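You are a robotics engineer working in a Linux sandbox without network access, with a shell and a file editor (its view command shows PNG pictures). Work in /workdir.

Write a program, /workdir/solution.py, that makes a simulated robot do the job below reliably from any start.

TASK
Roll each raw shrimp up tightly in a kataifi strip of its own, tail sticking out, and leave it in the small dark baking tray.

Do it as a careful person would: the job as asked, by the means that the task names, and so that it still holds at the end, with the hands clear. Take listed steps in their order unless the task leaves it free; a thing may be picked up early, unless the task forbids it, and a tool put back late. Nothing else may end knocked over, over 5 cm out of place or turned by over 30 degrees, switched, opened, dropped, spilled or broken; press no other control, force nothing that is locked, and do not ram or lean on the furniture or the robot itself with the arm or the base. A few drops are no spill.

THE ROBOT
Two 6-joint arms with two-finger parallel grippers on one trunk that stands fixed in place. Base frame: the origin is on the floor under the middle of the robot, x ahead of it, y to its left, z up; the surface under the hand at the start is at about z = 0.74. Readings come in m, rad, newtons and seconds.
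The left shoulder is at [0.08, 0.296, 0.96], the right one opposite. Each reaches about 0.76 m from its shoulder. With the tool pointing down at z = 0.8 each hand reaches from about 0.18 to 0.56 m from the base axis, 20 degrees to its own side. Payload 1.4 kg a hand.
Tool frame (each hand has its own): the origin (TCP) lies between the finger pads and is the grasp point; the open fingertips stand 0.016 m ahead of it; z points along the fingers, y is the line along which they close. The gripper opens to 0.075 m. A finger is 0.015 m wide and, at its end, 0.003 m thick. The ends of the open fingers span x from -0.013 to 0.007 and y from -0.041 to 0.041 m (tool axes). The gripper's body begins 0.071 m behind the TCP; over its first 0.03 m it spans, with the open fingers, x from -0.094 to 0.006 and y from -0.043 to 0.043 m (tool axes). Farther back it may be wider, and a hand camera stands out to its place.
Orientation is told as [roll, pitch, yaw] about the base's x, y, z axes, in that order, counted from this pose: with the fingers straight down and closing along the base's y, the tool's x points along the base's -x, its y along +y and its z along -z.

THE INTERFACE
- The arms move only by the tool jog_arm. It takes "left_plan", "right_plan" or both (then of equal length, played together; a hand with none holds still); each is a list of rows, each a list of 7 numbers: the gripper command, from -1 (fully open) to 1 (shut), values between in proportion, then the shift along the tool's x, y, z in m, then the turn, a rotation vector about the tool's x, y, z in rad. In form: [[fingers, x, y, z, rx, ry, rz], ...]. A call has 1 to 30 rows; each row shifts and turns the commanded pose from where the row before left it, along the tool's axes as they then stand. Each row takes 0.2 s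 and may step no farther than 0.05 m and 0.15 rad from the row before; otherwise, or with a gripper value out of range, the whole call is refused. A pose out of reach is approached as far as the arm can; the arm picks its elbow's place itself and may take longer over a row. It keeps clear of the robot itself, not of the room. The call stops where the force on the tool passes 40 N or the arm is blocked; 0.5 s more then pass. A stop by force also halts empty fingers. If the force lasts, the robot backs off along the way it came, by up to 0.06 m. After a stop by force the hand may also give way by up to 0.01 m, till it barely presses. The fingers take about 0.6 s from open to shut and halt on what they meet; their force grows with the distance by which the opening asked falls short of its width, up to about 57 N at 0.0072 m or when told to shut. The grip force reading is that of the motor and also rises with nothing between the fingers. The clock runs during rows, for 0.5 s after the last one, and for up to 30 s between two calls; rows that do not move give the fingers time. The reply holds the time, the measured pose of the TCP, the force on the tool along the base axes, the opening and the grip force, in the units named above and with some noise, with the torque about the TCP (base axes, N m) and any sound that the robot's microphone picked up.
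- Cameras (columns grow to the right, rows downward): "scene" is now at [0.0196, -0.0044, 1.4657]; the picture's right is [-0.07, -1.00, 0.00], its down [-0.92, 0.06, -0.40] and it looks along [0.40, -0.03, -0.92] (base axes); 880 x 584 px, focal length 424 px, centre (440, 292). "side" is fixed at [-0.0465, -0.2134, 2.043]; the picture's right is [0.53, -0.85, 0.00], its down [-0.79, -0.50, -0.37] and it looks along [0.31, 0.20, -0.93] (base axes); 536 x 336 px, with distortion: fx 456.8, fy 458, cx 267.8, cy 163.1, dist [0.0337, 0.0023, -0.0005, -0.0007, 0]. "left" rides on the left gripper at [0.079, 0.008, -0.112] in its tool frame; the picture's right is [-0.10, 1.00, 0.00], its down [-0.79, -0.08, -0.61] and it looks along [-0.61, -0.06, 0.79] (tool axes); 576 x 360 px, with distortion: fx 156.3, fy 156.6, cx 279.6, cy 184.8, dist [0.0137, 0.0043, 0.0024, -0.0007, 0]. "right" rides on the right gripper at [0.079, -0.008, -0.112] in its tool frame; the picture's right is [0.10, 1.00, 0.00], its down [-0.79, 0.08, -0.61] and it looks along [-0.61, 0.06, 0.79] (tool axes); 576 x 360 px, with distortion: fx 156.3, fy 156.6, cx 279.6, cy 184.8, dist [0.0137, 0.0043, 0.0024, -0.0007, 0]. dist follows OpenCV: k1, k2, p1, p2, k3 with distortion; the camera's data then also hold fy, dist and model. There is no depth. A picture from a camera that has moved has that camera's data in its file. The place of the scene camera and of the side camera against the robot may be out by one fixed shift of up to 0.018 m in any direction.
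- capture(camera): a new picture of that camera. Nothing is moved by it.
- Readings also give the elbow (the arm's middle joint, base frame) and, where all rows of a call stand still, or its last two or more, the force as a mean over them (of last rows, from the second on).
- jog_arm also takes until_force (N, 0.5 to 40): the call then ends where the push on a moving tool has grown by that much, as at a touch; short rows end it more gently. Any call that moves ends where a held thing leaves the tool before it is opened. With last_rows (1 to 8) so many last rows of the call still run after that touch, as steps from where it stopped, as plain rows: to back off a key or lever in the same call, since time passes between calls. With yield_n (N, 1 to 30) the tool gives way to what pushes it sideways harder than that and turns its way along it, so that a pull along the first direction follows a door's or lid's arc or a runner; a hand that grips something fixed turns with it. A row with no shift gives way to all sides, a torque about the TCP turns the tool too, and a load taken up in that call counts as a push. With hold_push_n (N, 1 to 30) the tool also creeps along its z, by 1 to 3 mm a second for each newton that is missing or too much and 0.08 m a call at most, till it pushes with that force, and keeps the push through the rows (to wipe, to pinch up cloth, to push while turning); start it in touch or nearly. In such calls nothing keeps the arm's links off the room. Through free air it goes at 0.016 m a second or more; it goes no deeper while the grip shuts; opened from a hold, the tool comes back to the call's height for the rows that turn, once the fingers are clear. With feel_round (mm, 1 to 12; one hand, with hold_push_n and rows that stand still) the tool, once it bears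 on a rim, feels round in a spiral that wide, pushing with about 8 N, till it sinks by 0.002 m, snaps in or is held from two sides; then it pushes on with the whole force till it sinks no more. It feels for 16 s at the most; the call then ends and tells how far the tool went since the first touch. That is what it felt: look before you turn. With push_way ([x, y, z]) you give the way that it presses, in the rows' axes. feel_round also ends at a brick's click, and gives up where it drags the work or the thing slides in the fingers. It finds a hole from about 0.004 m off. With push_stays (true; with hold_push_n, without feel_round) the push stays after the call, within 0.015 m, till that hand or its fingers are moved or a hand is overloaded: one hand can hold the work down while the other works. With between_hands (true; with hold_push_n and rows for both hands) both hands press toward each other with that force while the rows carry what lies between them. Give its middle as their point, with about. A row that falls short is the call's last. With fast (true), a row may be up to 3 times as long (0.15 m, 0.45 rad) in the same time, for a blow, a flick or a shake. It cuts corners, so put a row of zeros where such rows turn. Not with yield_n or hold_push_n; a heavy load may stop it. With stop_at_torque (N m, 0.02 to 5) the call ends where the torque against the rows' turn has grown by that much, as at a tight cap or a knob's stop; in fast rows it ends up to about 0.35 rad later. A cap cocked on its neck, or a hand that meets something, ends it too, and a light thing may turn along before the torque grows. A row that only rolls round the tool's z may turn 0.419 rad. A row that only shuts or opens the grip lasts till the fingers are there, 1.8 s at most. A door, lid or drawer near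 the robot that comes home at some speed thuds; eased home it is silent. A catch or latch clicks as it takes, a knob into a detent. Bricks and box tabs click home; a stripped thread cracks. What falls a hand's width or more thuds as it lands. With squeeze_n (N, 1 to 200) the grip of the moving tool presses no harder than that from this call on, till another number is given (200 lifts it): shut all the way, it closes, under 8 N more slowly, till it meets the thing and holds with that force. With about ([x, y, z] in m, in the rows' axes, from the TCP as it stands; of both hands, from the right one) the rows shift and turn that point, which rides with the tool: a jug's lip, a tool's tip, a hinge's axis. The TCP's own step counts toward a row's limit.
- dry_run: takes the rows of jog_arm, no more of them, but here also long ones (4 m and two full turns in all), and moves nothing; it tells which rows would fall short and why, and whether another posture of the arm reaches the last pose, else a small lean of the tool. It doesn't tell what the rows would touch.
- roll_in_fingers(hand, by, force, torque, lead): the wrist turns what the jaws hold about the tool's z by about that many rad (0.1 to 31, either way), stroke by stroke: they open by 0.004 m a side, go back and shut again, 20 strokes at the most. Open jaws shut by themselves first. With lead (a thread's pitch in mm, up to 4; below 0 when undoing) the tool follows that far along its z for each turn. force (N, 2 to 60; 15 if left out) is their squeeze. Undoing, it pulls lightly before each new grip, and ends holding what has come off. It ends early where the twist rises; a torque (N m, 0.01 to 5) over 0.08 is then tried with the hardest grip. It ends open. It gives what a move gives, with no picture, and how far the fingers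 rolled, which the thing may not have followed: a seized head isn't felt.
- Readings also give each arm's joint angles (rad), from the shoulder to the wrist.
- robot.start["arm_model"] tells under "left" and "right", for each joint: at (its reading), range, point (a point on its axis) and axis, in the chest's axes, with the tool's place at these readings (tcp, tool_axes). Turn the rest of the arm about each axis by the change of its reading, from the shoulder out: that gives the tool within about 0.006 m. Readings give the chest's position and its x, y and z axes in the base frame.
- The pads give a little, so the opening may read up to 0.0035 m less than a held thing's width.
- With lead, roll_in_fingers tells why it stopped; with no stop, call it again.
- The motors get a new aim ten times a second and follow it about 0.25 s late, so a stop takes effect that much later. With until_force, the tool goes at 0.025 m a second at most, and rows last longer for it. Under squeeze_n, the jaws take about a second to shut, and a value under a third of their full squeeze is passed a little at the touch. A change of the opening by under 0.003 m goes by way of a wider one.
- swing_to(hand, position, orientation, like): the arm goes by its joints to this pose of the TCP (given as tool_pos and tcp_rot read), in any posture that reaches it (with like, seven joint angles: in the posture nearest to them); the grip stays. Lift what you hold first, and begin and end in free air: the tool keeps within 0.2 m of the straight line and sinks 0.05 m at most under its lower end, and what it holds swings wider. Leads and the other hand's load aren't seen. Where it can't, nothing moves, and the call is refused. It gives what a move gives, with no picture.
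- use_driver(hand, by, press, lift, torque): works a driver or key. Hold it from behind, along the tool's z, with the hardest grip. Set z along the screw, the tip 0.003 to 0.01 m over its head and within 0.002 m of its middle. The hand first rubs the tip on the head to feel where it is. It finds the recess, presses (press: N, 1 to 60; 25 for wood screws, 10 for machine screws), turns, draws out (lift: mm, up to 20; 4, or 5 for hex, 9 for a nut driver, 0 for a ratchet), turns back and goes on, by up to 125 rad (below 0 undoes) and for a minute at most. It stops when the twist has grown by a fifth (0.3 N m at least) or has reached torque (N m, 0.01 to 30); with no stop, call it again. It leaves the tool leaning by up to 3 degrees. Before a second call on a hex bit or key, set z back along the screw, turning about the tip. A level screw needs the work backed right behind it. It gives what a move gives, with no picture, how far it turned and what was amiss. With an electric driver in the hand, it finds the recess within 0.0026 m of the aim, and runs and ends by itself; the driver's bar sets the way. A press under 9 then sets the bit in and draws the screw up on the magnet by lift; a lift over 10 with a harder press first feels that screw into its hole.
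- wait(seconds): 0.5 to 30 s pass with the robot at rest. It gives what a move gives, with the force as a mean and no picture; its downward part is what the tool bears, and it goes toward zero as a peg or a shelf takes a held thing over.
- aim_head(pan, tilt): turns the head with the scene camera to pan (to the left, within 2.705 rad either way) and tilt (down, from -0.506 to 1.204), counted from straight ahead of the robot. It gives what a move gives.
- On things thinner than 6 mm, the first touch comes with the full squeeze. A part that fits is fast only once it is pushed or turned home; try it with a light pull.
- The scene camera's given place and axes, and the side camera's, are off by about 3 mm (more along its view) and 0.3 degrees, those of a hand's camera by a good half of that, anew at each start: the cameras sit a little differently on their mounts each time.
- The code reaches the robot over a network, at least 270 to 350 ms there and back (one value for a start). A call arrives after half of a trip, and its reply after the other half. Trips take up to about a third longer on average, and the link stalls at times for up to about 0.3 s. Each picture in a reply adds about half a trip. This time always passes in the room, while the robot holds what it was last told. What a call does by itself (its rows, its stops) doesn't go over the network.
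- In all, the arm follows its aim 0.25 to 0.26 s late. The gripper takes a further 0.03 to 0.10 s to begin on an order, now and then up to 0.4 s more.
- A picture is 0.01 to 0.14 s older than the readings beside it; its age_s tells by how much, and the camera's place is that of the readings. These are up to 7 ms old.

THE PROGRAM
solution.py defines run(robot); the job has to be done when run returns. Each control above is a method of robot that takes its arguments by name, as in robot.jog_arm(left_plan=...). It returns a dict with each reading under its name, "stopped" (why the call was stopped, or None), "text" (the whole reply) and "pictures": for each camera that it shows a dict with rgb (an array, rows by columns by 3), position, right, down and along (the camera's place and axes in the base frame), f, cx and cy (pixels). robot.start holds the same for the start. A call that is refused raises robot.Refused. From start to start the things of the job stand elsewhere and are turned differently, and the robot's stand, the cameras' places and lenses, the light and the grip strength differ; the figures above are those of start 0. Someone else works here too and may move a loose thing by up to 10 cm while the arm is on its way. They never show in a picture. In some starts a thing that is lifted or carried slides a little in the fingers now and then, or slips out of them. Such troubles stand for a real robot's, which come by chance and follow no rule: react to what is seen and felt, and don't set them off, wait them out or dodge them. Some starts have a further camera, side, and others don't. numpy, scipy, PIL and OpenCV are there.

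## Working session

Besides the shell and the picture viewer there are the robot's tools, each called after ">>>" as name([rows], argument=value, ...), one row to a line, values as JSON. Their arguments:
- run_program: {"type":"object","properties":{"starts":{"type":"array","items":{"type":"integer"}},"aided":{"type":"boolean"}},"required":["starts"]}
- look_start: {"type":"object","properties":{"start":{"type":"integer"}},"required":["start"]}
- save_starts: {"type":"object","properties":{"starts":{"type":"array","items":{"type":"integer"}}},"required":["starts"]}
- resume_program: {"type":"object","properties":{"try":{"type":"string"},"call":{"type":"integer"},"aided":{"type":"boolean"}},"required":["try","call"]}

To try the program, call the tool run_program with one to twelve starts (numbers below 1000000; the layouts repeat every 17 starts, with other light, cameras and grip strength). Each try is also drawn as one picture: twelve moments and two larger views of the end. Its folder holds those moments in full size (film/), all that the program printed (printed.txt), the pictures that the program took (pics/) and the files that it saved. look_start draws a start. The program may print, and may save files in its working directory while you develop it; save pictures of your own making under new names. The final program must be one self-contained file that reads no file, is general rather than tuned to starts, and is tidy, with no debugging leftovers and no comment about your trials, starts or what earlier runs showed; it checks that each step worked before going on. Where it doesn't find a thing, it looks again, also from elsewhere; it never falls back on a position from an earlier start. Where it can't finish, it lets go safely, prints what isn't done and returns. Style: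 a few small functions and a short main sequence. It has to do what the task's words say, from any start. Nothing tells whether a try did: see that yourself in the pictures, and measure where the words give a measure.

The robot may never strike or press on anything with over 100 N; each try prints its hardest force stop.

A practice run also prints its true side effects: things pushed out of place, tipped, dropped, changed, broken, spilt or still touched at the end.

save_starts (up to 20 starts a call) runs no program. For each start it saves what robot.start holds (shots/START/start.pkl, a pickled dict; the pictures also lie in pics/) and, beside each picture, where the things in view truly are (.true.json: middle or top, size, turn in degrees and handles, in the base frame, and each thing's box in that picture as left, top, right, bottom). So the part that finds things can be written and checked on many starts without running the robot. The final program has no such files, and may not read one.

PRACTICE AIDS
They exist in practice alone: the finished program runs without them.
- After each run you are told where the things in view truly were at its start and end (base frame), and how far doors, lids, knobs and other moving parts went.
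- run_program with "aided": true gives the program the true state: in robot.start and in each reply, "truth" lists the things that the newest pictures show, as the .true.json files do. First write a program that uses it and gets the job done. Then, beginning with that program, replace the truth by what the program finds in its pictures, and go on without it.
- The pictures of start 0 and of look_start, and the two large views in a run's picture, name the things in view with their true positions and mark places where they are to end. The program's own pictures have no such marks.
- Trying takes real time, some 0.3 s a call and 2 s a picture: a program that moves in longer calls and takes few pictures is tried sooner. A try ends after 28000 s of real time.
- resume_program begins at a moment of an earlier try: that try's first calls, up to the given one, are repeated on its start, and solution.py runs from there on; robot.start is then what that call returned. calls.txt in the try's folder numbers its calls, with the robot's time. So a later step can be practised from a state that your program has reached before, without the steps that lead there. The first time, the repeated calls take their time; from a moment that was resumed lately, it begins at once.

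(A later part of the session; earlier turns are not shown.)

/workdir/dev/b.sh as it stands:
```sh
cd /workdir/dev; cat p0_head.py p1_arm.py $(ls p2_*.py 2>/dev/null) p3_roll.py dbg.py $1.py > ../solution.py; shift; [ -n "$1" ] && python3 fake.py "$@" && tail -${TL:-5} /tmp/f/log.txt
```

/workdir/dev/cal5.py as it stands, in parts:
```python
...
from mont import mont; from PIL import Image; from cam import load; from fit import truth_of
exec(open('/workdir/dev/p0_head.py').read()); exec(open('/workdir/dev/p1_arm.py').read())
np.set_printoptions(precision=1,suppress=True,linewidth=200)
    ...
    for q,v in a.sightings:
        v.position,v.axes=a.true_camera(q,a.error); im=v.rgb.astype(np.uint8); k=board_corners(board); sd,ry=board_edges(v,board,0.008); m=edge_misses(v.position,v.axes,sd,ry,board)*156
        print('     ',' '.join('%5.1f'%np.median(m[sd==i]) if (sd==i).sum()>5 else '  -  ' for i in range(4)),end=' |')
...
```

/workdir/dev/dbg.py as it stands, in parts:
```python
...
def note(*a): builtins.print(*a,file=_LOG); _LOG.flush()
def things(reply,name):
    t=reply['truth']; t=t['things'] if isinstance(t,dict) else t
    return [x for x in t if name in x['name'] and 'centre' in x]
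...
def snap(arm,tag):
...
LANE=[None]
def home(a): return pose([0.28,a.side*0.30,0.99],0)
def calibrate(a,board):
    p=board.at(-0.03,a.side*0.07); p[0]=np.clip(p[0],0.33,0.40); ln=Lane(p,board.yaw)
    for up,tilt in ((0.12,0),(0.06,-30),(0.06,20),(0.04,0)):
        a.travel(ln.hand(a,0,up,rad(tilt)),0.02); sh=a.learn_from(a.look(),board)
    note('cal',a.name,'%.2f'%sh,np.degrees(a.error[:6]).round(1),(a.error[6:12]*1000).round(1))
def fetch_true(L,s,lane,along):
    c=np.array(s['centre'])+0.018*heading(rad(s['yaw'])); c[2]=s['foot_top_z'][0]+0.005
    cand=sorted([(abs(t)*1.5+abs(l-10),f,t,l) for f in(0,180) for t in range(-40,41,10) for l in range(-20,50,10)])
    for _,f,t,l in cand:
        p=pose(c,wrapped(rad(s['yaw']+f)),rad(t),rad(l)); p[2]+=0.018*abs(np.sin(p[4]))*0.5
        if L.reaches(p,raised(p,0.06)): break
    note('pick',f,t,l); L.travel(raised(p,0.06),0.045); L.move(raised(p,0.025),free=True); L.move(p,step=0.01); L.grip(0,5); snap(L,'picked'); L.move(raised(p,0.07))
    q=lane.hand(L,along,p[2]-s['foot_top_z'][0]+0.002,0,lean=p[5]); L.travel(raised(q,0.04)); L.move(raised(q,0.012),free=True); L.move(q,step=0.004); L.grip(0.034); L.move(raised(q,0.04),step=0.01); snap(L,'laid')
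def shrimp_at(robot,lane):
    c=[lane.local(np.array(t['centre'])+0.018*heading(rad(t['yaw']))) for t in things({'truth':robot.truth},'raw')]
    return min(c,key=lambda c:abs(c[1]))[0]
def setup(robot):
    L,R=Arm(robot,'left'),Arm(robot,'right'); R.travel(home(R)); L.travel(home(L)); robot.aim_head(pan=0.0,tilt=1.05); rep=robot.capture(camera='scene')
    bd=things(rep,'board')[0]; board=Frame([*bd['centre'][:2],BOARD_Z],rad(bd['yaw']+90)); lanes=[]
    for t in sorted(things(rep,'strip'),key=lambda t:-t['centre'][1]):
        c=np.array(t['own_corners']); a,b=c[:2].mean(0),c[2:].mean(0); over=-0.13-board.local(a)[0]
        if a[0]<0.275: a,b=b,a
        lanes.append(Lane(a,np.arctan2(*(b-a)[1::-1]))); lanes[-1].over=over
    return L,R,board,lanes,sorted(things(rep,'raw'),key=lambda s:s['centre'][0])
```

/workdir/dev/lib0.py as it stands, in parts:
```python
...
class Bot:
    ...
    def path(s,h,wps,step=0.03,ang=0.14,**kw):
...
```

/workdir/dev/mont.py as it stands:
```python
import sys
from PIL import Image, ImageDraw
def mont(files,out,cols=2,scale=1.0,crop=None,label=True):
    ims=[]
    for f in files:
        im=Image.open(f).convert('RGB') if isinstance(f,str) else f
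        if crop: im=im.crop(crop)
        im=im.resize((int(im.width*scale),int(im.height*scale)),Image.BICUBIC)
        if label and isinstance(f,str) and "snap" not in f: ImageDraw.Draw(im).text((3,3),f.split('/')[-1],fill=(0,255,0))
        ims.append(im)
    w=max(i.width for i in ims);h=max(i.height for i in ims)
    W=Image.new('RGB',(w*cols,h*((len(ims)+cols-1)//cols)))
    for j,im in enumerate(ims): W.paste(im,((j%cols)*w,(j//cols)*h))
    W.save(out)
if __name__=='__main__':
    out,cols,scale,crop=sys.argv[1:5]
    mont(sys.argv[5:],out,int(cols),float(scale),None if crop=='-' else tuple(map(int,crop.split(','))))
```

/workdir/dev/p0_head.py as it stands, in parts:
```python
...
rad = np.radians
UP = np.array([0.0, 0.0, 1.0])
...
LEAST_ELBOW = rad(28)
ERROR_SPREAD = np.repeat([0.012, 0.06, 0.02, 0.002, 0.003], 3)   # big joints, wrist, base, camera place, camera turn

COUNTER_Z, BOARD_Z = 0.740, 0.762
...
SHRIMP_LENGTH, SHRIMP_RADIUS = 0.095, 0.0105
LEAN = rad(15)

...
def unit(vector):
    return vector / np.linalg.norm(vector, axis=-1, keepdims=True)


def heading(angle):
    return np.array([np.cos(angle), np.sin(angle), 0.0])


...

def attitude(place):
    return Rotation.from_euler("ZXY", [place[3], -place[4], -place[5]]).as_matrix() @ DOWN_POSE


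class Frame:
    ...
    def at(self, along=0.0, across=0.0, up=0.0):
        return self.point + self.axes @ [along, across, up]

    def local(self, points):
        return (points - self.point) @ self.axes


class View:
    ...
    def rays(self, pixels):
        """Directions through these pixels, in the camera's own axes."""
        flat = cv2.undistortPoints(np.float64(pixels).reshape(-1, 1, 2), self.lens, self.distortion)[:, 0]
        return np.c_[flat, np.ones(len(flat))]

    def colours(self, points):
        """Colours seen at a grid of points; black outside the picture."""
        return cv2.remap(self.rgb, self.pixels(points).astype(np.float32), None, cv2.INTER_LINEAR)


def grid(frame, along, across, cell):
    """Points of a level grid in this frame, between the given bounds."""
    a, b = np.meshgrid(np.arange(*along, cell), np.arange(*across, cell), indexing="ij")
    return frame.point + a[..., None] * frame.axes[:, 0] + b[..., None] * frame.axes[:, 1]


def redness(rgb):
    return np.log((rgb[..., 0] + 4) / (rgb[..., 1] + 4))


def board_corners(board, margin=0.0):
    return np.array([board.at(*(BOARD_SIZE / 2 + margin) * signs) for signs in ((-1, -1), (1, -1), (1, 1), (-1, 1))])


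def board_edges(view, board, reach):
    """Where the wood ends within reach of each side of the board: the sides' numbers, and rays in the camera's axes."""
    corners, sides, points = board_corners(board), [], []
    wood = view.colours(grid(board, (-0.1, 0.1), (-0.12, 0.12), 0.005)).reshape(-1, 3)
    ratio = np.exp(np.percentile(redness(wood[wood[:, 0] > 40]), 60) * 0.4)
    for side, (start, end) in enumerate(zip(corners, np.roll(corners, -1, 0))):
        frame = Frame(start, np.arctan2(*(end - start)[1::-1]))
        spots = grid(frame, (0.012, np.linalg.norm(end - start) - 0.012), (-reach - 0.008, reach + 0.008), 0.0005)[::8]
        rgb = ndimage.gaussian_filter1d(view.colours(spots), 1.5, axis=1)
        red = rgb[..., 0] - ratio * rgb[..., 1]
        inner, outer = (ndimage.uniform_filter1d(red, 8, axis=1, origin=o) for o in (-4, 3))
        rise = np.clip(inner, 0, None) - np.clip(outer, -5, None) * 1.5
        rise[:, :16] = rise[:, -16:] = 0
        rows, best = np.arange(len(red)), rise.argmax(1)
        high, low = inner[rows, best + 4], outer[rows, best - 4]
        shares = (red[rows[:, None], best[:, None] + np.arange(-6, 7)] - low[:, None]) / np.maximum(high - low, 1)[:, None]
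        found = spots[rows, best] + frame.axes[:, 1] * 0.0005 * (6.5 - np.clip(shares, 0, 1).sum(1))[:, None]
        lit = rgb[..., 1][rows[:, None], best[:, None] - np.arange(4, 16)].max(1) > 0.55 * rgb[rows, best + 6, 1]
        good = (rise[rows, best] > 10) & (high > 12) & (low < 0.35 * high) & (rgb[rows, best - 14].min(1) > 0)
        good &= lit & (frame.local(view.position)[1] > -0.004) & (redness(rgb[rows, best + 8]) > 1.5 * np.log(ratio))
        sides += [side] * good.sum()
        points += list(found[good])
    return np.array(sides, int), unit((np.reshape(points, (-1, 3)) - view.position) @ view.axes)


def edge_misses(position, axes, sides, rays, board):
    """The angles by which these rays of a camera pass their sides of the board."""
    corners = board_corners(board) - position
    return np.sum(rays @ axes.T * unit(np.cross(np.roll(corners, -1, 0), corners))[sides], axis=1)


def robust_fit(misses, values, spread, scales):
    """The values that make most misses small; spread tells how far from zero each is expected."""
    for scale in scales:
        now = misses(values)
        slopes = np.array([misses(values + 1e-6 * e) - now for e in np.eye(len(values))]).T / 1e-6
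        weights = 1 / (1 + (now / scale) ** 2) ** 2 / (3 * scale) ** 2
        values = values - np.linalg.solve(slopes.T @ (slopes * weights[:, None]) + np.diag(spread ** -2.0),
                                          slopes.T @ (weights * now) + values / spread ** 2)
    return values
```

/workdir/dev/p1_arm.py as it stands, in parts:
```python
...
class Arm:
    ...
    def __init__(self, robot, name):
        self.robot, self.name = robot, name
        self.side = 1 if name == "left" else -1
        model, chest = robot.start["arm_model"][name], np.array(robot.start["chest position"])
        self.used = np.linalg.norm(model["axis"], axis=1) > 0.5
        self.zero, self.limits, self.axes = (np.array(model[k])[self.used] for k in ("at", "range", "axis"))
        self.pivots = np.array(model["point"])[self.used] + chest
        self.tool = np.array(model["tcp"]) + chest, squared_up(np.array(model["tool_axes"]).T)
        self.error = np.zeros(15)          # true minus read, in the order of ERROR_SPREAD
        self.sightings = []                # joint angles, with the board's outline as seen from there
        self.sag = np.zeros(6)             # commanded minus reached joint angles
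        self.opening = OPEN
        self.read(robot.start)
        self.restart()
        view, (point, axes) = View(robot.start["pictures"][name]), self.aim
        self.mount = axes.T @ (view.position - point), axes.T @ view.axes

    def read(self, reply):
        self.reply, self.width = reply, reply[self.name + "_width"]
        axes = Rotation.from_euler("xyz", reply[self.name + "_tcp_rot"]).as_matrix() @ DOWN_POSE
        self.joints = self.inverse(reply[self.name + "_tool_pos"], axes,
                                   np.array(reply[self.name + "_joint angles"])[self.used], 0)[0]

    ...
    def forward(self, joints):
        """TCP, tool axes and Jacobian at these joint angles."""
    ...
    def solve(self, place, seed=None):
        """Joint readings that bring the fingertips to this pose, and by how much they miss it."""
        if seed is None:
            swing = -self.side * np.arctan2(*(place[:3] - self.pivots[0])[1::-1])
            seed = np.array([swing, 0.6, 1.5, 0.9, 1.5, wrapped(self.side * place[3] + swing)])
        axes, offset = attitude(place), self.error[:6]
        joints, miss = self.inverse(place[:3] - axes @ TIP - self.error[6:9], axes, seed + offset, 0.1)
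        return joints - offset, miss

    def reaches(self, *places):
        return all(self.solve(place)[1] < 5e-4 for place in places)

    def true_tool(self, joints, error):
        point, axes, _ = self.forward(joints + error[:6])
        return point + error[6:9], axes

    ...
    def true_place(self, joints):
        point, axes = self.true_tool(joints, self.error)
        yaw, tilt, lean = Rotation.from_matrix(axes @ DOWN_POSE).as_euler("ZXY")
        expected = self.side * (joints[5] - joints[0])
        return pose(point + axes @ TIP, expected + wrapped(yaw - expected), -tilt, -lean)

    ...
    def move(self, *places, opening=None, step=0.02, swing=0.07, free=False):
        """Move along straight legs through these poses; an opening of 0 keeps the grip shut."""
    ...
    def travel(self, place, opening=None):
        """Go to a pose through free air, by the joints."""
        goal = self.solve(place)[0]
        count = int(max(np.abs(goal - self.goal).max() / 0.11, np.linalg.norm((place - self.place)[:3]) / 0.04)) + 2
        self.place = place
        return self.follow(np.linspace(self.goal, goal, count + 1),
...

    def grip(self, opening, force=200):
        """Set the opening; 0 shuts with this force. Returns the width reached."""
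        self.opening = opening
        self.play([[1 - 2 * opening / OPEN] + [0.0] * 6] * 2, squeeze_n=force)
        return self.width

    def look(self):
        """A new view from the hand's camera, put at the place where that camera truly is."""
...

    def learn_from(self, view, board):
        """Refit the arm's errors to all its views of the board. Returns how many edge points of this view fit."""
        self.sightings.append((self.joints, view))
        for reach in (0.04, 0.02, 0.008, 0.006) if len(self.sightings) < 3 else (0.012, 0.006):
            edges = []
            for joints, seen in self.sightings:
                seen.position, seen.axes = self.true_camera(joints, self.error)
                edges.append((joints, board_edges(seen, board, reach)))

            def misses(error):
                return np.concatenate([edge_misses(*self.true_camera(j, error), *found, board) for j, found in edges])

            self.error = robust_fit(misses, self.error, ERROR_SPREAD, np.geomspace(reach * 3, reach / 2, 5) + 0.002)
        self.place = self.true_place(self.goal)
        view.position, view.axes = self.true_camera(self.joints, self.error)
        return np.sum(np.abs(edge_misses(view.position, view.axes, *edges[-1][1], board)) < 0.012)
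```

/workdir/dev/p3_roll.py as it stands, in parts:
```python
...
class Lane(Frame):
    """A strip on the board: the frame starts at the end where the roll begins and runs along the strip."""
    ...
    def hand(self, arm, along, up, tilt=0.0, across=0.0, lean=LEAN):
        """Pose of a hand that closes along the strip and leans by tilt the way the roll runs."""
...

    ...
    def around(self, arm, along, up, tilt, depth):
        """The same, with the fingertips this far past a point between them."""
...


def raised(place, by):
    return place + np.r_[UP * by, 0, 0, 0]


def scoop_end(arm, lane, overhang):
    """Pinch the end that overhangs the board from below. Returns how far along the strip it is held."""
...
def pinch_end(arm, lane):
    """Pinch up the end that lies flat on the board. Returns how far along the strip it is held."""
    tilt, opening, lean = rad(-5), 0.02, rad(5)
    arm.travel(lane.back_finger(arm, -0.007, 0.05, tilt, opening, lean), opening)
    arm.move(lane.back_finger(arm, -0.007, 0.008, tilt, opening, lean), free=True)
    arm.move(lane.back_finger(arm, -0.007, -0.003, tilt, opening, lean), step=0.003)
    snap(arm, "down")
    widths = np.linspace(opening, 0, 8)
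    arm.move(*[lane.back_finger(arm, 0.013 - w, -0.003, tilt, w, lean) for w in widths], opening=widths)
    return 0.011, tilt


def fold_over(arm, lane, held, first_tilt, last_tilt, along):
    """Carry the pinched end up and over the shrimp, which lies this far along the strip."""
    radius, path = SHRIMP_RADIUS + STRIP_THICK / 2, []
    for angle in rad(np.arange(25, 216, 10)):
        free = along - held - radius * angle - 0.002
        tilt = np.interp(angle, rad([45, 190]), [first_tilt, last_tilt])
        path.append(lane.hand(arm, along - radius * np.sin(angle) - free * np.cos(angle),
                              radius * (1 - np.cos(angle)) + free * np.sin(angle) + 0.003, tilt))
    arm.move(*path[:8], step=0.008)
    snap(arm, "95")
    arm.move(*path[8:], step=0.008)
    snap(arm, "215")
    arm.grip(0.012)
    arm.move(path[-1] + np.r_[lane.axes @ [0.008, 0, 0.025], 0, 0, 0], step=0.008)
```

```bash
cd /workdir; python3 - <<'EOF'
s=open('dev/p0_head.py').read()
a=s.index('def board_edges('); b=s.index('def edge_misses(')
s=s[:a]+'''def board_edges(view, board, reach):
    """Where the wood ends within so many pixels of the board's sides: their numbers, and rays in the camera's axes."""
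    wood = view.colours(grid(board, (-0.1, 0.1), (-0.12, 0.12), 0.005)).reshape(-1, 3)
    ratio = np.exp(0.45 * np.percentile(redness(wood[wood[:, 0] >= min(40, wood[:, 0].max())]), 60))
    picture = cv2.GaussianBlur(view.rgb, (0, 0), 0.7)
    picture = picture[..., 0] - ratio * picture[..., 1]
    corners, steps, sides, pixels = board_corners(board), np.arange(-reach - 5, reach + 5.1, 0.5), [], [np.zeros((0, 2))]
    for side, (start, end) in enumerate(zip(corners, np.roll(corners, -1, 0))):
        if np.cross(end - start, view.position - start)[2] < -0.001:
            continue                       # seen from outside, the board's flank blurs its edge
        line = view.pixels(start + np.linspace(0.04, 0.96, 60)[:, None] * (end - start))
        outward = unit(np.gradient(line, axis=0) + 1e-9) @ [[0, 1], [-1, 0]]
        spots = line[:, None] + steps[:, None] * outward[:, None]
        red = ndimage.map_coordinates(picture, spots[..., ::-1].transpose(2, 0, 1), order=1, cval=np.nan)
        spans = np.lib.stride_tricks.sliding_window_view(red, 21, axis=1)
        inner, outer = spans[..., 2:8].mean(2), spans[..., 13:].mean(2)
        drop = np.nan_to_num(inner - np.clip(outer, 0, None) * 2 + (spans[..., 9] - spans[..., 11]) / 2)
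        for row, best in enumerate(drop.argmax(1)):
            high, low = inner[row, best], outer[row, best]
            if drop[row, best] > 8 and high > 8 and low < 0.25 * high:
                past = np.clip((spans[row, best, 5:16] - low) / (high - low), 0, 1).sum() - 5.5
                sides.append(side)
                pixels.append(spots[row, best + 10][None] + 0.5 * past * outward[row])
    return np.array(sides, int), unit(view.rays(np.vstack(pixels))) if sides else np.zeros((0, 3))


'''+s[b:]
s=s.replace("/ (3 * scale) ** 2","/ 0.015 ** 2").replace("np.repeat([0.012, 0.06, 0.02, 0.002, 0.003], 3)","np.repeat([0.01, 0.06, 0.012, 0.002, 0.003], 3)")
open('dev/p0_head.py','w').write(s)
s=open('dev/p1_arm.py').read()
s=s.replace("for reach in (0.04, 0.02, 0.008, 0.006) if len(self.sightings) < 3 else (0.012, 0.006):","for reach in (35, 15, 8, 4) if len(self.sightings) < 4 else (10, 4):")
s=s.replace("np.geomspace(reach * 3, reach / 2, 5) + 0.002","np.geomspace(reach / 150, reach / 600, 4)")
s=s.replace("        return point + error[6:9], axes","        return point + self.base_shift(error), axes")
s=s.replace("- self.error[6:9], axes","- self.base_shift(self.error), axes")
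s=s.replace("    def true_tool(",'''    def base_shift(self, error):
        """Wrist errors turn the hand but hardly shift the fingertips while they point down; this makes up for it."""
        return error[6:9] - self.lever @ error[3:6]

    def true_tool(''')
s=s.replace("        self.error = np.zeros(15) ","        self.lever = self.forward(np.array([0, 0.4, 1.5, 1.24, 1.57, 0]))[2][:3, 3:]\n        self.error = np.zeros(15) ")
open('dev/p1_arm.py','w').write(s)
EOF
sed -i 's/board_edges(v,board,0.008)/board_edges(v,board,6)/' dev/cal5.py
python3 dev/cal5.py 014_start13:left:4 014_start12:left:4 014_start15:left:4 014_start4:left:4 013_start13:left:10 013_start13:right:10 013_start10:left:6 013_start10:right:10 | sed -E 's/ +/ /g'
```

```text
014_start13 left [149, 84, 105, 98] [ 0.2 -0. 0.2 -6.7 -0.9 1.8] [ 3.9 -90.2 -0.6 -3.7 -1. -3.4] [-0. -0.1 -0. ]
 0.3 0.3 - -0.1 | -0.4 -0.2 - 0.1 | 1.0 0.3 - -0.7 | -0.4 -0.5 - 0.1 |
014_start12 left [92, 90, 101, 99] [ 0.4 -0.2 0.4 -2.1 -1.2 1.8] [ 4.2 -84.9 0.5 -3.6 -1.2 -4.1] [-0. -0.1 -0. ]
 0.3 0.1 - 0.0 | -0.1 -0.2 - 0.2 | 0.9 0.6 - -1.1 | -0.4 -0.5 - -0.0 |
014_start15 left [129, 116, 115, 121] [-0.2 -0. 0.3 3.2 2.4 0.1] [-2.3 3.5 2. -0.3 -1.1 -2.7] [-0. -0. 0.]
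 0.5 0.2 - 0.5 | -0.2 0.0 - 0.1 | -0.0 0.3 - -0.3 | -0.8 -0.3 - 0.1 |
014_start4 left [134, 92, 102, 96] [ 0.4 0.1 -0.1 0.2 0.6 3.8] [ -1.3 -90.3 1. -2.5 -0.9 -0.4] [ 0. -0. -0.]
 0.4 0.1 - 0.3 | 0.0 0.1 - -0.2 | 0.6 0.2 - -0.5 | -0.6 -0.6 - -0.1 |
013_start13 left [144, 109, 106, 102, 107, 108, 102, 113, 66, 105] [-0.1 -0.1 -0.1 -6.4 -0.1 1.4] [ -0.6 -96.6 -3.1 -2.2 -2. -4.8] [-0. -0.1 0. ]
 0.2 0.1 - -0.1 | 0.2 -0.2 - 0.4 | 0.0 -0.0 - 0.1 | 0.1 0.3 - -0.5 | -0.2 -0.0 - -0.3 | 0.0 -0.2 - 0.6 | 0.2 0.6 - -0.8 | -0.5 -0.4 - -0.0 | -0.1 0.4 - - | 1.2 -0.2 - 0.5 |
013_start13 right [96, 85, 90, 92, 89, 92, 95, 106, 82, 85] [-0.1 -0. 0.4 3.9 -1.1 2. ] [ 7.6 94.5 -3.3 -2.2 4.2 -5.8] [-0. -0.1 -0. ]
 - -0.1 0.5 0.5 | - 0.1 -0.0 0.3 | - -0.4 -0.3 0.1 | - 0.8 -0.3 -0.7 | - -0.1 -0.4 -0.1 | - 0.3 0.9 0.8 | - 0.3 -0.2 -0.5 | - -0.6 -0.8 -0.1 | - -0.0 -0.1 -0.4 | - -0.0 0.8 0.6 |
013_start10 left [132, 113, 111, 115, 112, 111] [-0.5 0.5 0.5 2.2 -1.2 0.5] [ 3.2 5.8 -0.1 -0.7 0.5 -2.7] [-0. -0. -0.]
 0.5 0.0 - 0.1 | -0.8 -0.1 - 0.2 | -0.1 0.1 - 0.1 | -0.2 0.4 - -0.6 | -0.1 0.3 - 0.0 | -0.4 -0.5 - 0.7 |
013_start10 right [135, 105, 109, 103, 108, 107, 96, 94, 83, 113] [-0.4 -0.1 0. 1.9 -1.1 -1.3] [ 1.5 -1.8 -2.4 -0.4 0.6 -2.2] [ 0. -0. -0.]
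 - 0.0 0.2 0.3 | - 0.1 -0.4 -0.0 | - -0.1 0.0 0.5 | - 0.2 -0.3 -1.0 | - 0.4 -0.1 -0.2 | - -0.0 -0.4 0.3 | - 0.4 -0.2 -1.2 | - -0.5 0.0 0.4 | - -0.1 1.1 -1.6 | - -0.7 0.2 0.4 |
```

```bash
cd /workdir; python3 - <<'EOF'
s=open('dev/p0_head.py').read()
s=s.replace("""        drop = np.nan_to_num(inner - np.clip(outer, 0, None) * 2 + (spans[..., 9] - spans[..., 11]) / 2)
""","""        beyond = np.fmax.accumulate(outer[:, ::-1], axis=1)[:, ::-1]
        drop = np.nan_to_num(inner - np.clip(outer + beyond, 0, None) + (spans[..., 9] - spans[..., 11]) / 2)
""").replace("low < 0.25 * high:","low < 0.25 * high and beyond[row, best] < 0.5 * high:").replace("/ 0.015 ** 2","/ 0.025 ** 2").replace("0.012, 0.002, 0.003]","0.012, 0.001, 0.003]")
open('dev/p0_head.py','w').write(s)
EOF
python3 dev/cal5.py 014_start13:left:4 014_start12:left:4 014_start15:left:4 014_start4:left:4 013_start13:left:10 013_start13:right:10 013_start10:left:6 013_start10:right:10 013_start2:left:4 013_start2:right:4 013_start7:left:4 013_start7:right:4 013_start15:right:4| sed -E 's/ +/ /g' | grep start
```

```text
014_start13 left [149, 121, 122, 117] [-0.3 -0.1 0.1 -6.2 -0.9 1.1] [ 4.1 6.1 1.6 -0.1 -0.1 -0.6] [-0. -0. 0.]
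014_start12 left [140, 118, 107, 119] [-0.3 -0.1 0.3 -1.8 -0.9 1. ] [ 0.9 8.7 3.7 -0.1 -0.1 -0.6] [-0. -0. 0.]
014_start15 left [129, 116, 117, 119] [-0.2 0. 0.3 3. 2. -0. ] [-2.7 6.7 3.7 -0.1 -0.2 -0.5] [-0. -0. 0.]
014_start4 left [134, 116, 122, 117] [-0.1 0.1 0.1 0.4 1. 3.4] [ 0.7 2.6 2.3 -0.1 -0. -0.4] [ 0. -0. -0.]
013_start13 left [143, 122, 111, 118, 118, 124, 112, 135, 85, 190] [-0.6 -0.5 0.3 -6.3 -0.2 0.7] [ 0.7 -2.4 -1.3 -0.4 -0.4 -2.2] [-0. -0.1 0. ]
013_start13 right [132, 115, 53, 114, 84, 100, 113, 118, 82, 87] [-0.7 0.1 0.5 3.5 -1.8 1.5] [ 0.4 -7.1 0.8 -0.2 0.7 -2. ] [ 0. -0.1 -0. ]
013_start10 left [133, 114, 111, 114, 111, 111] [-0.4 0.3 0.2 2.2 -1.2 0.4] [ 1.9 9.3 -0.5 -0.1 -0. -0.7] [-0. -0. 0.]
013_start10 right [134, 103, 109, 99, 109, 107, 96, 96, 83, 112] [-0.3 -0.1 0.1 1.8 -1.3 -1.3] [ 2.6 -3.1 -0.8 -0.1 0.2 -0.8] [ 0. -0. -0.]
013_start2 left [145, 126, 124, 124] [ 0. -0.1 0.2 -1.4 0.7 -3.6] [ 0. 4.5 -0.6 -0.1 -0.2 -0.5] [-0. -0. 0.]
013_start2 right [144, 125, 115, 105] [-0.4 -0.4 0.1 -0.8 -0.2 -1.8] [ -0.2 -12. 2.8 -0.1 0.3 -0.6] [ 0. -0. -0.]
013_start7 left [138, 116, 97, 98] [-0. 0.1 0.3 4. 1.1 -1.1] [-1.4 5.8 1.1 -0.1 -0.2 -0.6] [ 0. -0. 0.]
013_start7 right [145, 120, 103, 112] [-0.3 -0.1 0.2 0.9 -1.3 0.9] [ 1.6 -9.7 3.8 -0.1 0.2 -0.7] [ 0. -0. -0.]
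013_start15 right [143, 114, 100, 112] [-0.4 -0. 0.2 3.2 -3.6 1.6] [ 9. -5.1 2. -0.1 0.2 -0.6] [ 0. -0. -0.]
```

```bash
cd /workdir; python3 - <<'EOF'
s=open('dev/p1_arm.py').read()
s=s.replace("    def grip(self",'''    def feel(self, place):
        """Lower the hand from this pose in small steps until it bears on something; returns the true pose there."""
        self.move(place, free=True)
        idle = self.reply[self.name + "_wrist_force"][2]
        for depth in np.arange(0.002, 0.03, 0.002):
            if not self.move(raised(place, -depth)) or self.reply[self.name + "_wrist_force"][2] > idle + 7:
                break
        return self.true_place(self.joints)

    def grip(self''')
open('dev/p1_arm.py','w').write(s)
s=open('dev/p3_roll.py').read()
r='''def raised(place, by):
    return place + np.r_[UP * by, 0, 0, 0]


'''
s=s.replace(r,'').replace("-0.007, -0.003, tilt","-0.007, 0.0, tilt").replace("0.013 - w, -0.003","0.013 - w, 0.0")
s=s.replace('    snap(arm, "95")\n','').replace('    snap(arm, "215")\n','').replace("arm.move(*path[:8], step=0.008)\n    arm.move(*path[8:], step=0.008)","arm.move(*path, step=0.008)")
open('dev/p3_roll.py','w').write(s)
s=open('dev/p0_head.py').read()
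s=s.replace("def attitude(",r+"def attitude(").replace("LEAN = rad(15)","LEAN = rad(10)")
open('dev/p0_head.py','w').write(s)
s=open('dev/dbg.py').read()
a=s.index('def calibrate('); b=s.index('def fetch_true(')
s=s[:a]+'''def calibrate(a,board):
    sh=[]
    for up,tilt,least in ((0.11,0,0),(0.05,20,15),(0.05,-35,0),(0.04,0,0)):
        for lean in rad(np.arange(least,40,5)):
            p=board.at(0,a.side*(0.135-0.076*np.cos(lean)-0.128*np.sin(lean))); p[0]=max(board.point[0]-0.115,np.clip(board.point[0],0.30,0.36))-0.1*np.sin(rad(tilt))*(tilt<0)
            q=Lane(p,board.yaw).hand(a,0,up,rad(tilt),lean=lean)
            if a.reaches(q): break
        else: continue
        a.travel(q,0.02); sh.append(int(a.learn_from(a.look(),board)))
    p=board.at(0,a.side*0.005); p[0]=max(board.point[0]-0.1,np.clip(board.point[0],0.30,0.38)); ln=Lane(p,board.yaw); q=ln.hand(a,0,0.008); a.travel(raised(q,0.02),0.002)
    z=a.feel(q)[2]-BOARD_Z; a.error[8]-=z-0.0075*np.sin(LEAN); a.place=a.true_place(a.goal); F=a.reply[a.name+'_wrist_force'][2]; a.move(raised(a.place,0.06))
    note('cal',a.name,sh,np.degrees(a.error[:6]).round(1),(a.error[6:9]*1000).round(1),'touch %.1f F %.0f'%(z*1000,F))
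def state(arm,tag):
    global note
    keep=note; note=lambda *a:0; e=(arm.true_place(arm.joints)-arm.place)[:3]@LANE[0].axes*1000; f=arm.reply[arm.name+'_wrist_force'][2]; snap(arm,tag); note=keep; ln=LANE[0]; T={'truth':arm.robot.truth}
    try:
        t=min(things(T,'raw'),key=lambda t:abs(ln.local(np.array(t['centre']))[1])); c=ln.local(np.array(t['centre'])+0.018*heading(rad(t['yaw'])))*1000
        k=min((ln.local(np.array(t['own_corners']))*1000 for t in things(T,'strip')),key=lambda k:abs(k[:,1].mean())); k=np.array([k[:2].mean(0),k[2:].mean(0)])[::int(ln.way)]; d=k[0]-c
    except Exception: return tag+' ?'
    return '%s w%.0f e%.0f,%.0f F%.0f s%.0f h%.0f t%d a%.0f r%.0f L%.0f'%(tag[0],arm.width*1000,e[0],e[2],f,c[0],c[2],t['tilt'],np.degrees(np.arctan2(-d[0],-d[2]))%360,np.hypot(d[0],d[2]),k[1,0]-c[0])
def start_no():
    import os,re
    m=re.search(r'start(\\d+)',os.getcwd()); return int(m.group(1)) if m else None
'''+s[b:]
s=s.replace("L.move(raised(q,0.04),step=0.01); snap(L,'laid')","L.move(raised(q,0.04),step=0.01); snap(L,'laid')\n    for k in range(2):\n        s=shrimp_at(L.robot,lane)\n        if abs(s-along)<0.004 or abs(s-along)>0.04: break\n        q=lane.hand(L,s,0.008); L.move(raised(q,0.03),opening=0.04); L.move(q,step=0.006); L.grip(0,4); L.move(raised(q,0.004)); q=lane.hand(L,along,0.008); L.move(raised(q,0.004),q,step=0.003); L.grip(0.034); L.move(raised(q,0.04),step=0.01); snap(L,'relaid')")
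s=s.replace("L.grip(0,5); snap(L,'picked');","L.grip(0,4);")
open('dev/dbg.py','w').write(s)
EOF
cat > dev/e13.py <<'EOF'
def main(robot):
    import os; note(os.getcwd(),os.listdir('.'),os.path.exists('/workdir/dev'))
    L,R,board,lanes,shr=setup(robot); a=L; calibrate(a,board); lane=LANE[0]=lanes[0]
    key=(round(board.point[0],2),round(board.point[1],2)); n={(0.44,0.11):12,(0.46,-0.01):15,(0.36,0.03):0,(0.37,0.01):4,(0.39,0.11):13,(0.36,-0.03):14,(0.33,-0.01):16,(0.43,-0.06):11}.get(key,4)
    if n==0 and board.yaw<rad(-3): n=3
    T0,T1,depth,kap,lift,flap={12:(-30,35,-1,0.3,3,65),15:(-25,30,0,1,-1,65),11:(-25,30,0,0.3,3,65),0:(-25,30,0,1,-1,65),3:(-35,38,-3,0.3,3,65),4:(-25,30,0,0.3,3,65),13:(-35,38,-3,1,-1,65),14:(-25,35,-1,0.6,1,72),16:(-25,35,-1,0.6,1,60)}[n]; note('variant',n,T0,T1,depth,kap,lift,flap)
    fetch_true(a,shr[0],lane,flap/1000); s=shrimp_at(robot,lane)
    for k in range(3):
        held,tilt=scoop_end(a,lane,lane.over) if lane.way>0 else pinch_end(a,lane)
        a.grip(0); snap(a,'shut')
        if a.width>0.0008: break
        a.grip(0.02); a.move(raised(a.place,0.04))
    fold_over(a,lane,held,tilt,rad(20 if lane.way>0 else 35),s); note(state(a,'folded'))
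    w=0.025
    for k in range(7):
        s=shrimp_at(robot,lane); t0,t1=rad(T0),rad(T1); h=w/2+0.0005; kappa=kap if k<3 else 0.2; up=lift if k<3 else 3
        while not a.reaches(lane.around(a,s,0.02,t0,0),lane.around(a,s,0.04,t0,0)): t0+=rad(3)
        while not a.reaches(lane.around(a,s+0.015*kappa,0.02,t1,0),lane.around(a,s+0.015*kappa,0.04,t1,0)): t1-=rad(3)
        gap=0.016 if k<2 else 0.010; side=np.r_[lane.axes@[np.cos(t0),0,-np.sin(t0)],0,0,0]*(gap/2-0.004)
        p0=lane.around(a,s,h,t0,depth/1000); a.move(lane.around(a,s,h,t0,-0.028)+side,opening=w+gap,free=True,swing=0.1); a.move(p0+side,step=0.007)
        if k<2: a.move(p0,opening=w+0.008,step=0.001)
        w=a.grip(0,4); x=state(a,'grip%d'%np.degrees(t0)); ds=kappa*w/2*(t1-t0)
        a.move(*[lane.around(a,s+u*ds,h+up/1000*min(1,3*np.sin(np.pi*u)),t0+u*(t1-t0),depth/1000) for u in np.linspace(0,1,18)[1:]]); s+=ds
        w=max(0.025,a.width); y=state(a,'turn%d'%np.degrees(t1)); a.grip(w+0.007); a.move(lane.around(a,s,h,t1,-0.03),step=0.006,opening=w+0.014); note('%d..%d'%tuple(np.degrees([t0,t1])),x,'|',y,'|',state(a,'open'))
EOF
TL=12 sh dev/b.sh e13 12 0
```

```text
12 time 220.5999999999998
0 time 189.59999999999988
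pick 0 0 10
1 laid t62 w34.0 e [1.1 0.7 2.7] F [ 0 -1  0]  ends [0 0 1] [231   0  -1]
2 down t68 w20.0 e [-1.6 -1.1 -0.8] F [ 0 -1  0]  ends [0 0 1] [231   0  -1]
3 shut t72 w20.0 e [-1.9  0.9  2.1] F [ 0 -1  0]  ends [0 0 1] [231   0  -1]
f w12 e2,1 F-0 s140 h-7 t0 a93 r140 L91
-15..29 g w20 e2,1 F-0 s140 h-7 t0 a93 r140 L91 | t w20 e-2,3 F-0 s140 h-7 t0 a93 r140 L91 | o w39 e2,1 F-0 s140 h-7 t0 a93 r140 L91
-15..29 g w20 e1,1 F-0 s140 h-7 t0 a93 r140 L91 | t w20 e-2,3 F-0 s140 h-7 t0 a93 r140 L91 | o w39 e1,1 F-0 s140 h-7 t0 a93 r140 L91
-15..29 g w20 e-2,2 F-0 s140 h-7 t0 a93 r140 L91 | t w20 e-2,4 F-0 s140 h-7 t0 a93 r140 L91 | o w39 e1,2 F-0 s140 h-7 t0 a93 r140 L91
-15..29 g w20 e-2,1 F-0 s140 h-7 t0 a93 r140 L91 | t w20 e-2,4 F-0 s140 h-7 t0 a93 r140 L91 | o w39 e1,2 F-0 s140 h-7 t0 a93 r140 L91
-15..29 g w20 e-3,1 F-0 s140 h-7 t0 a93 r140 L91 | t w20 e-2,4 F-0 s140 h-7 t0 a93 r140 L91 | o w39 e1,2 F-0 s140 h-7 t0 a93 r140 L91
-15..29 g w20 e-3,1 F-0 s140 h-7 t0 a93 r140 L91 | t w20 e-3,4 F-0 s140 h-7 t0 a93 r140 L91 | o w39 e1,2 F-0 s140 h-7 t0 a93 r140 L91
-15..29 g w20 e-3,1 F-0 s140 h-7 t0 a93 r140 L91 | t w20 e-3,4 F-0 s140 h-7 t0 a93 r140 L91 | o w39 e1,2 F-0 s140 h-7 t0 a93 r140 L91
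```

```bash
cd /workdir; sed -i 's/while not a.reaches(lane.around(a,s,0.02,t0/while t0<0 and not a.reaches(lane.around(a,s,0.02,t0/; s/while not a.reaches(lane.around(a,s+0.015/while t1>0 and not a.reaches(lane.around(a,s+0.015/' dev/e13.py; sh dev/b.sh e13; grep -c 'while t' solution.py
```

```text
3
```

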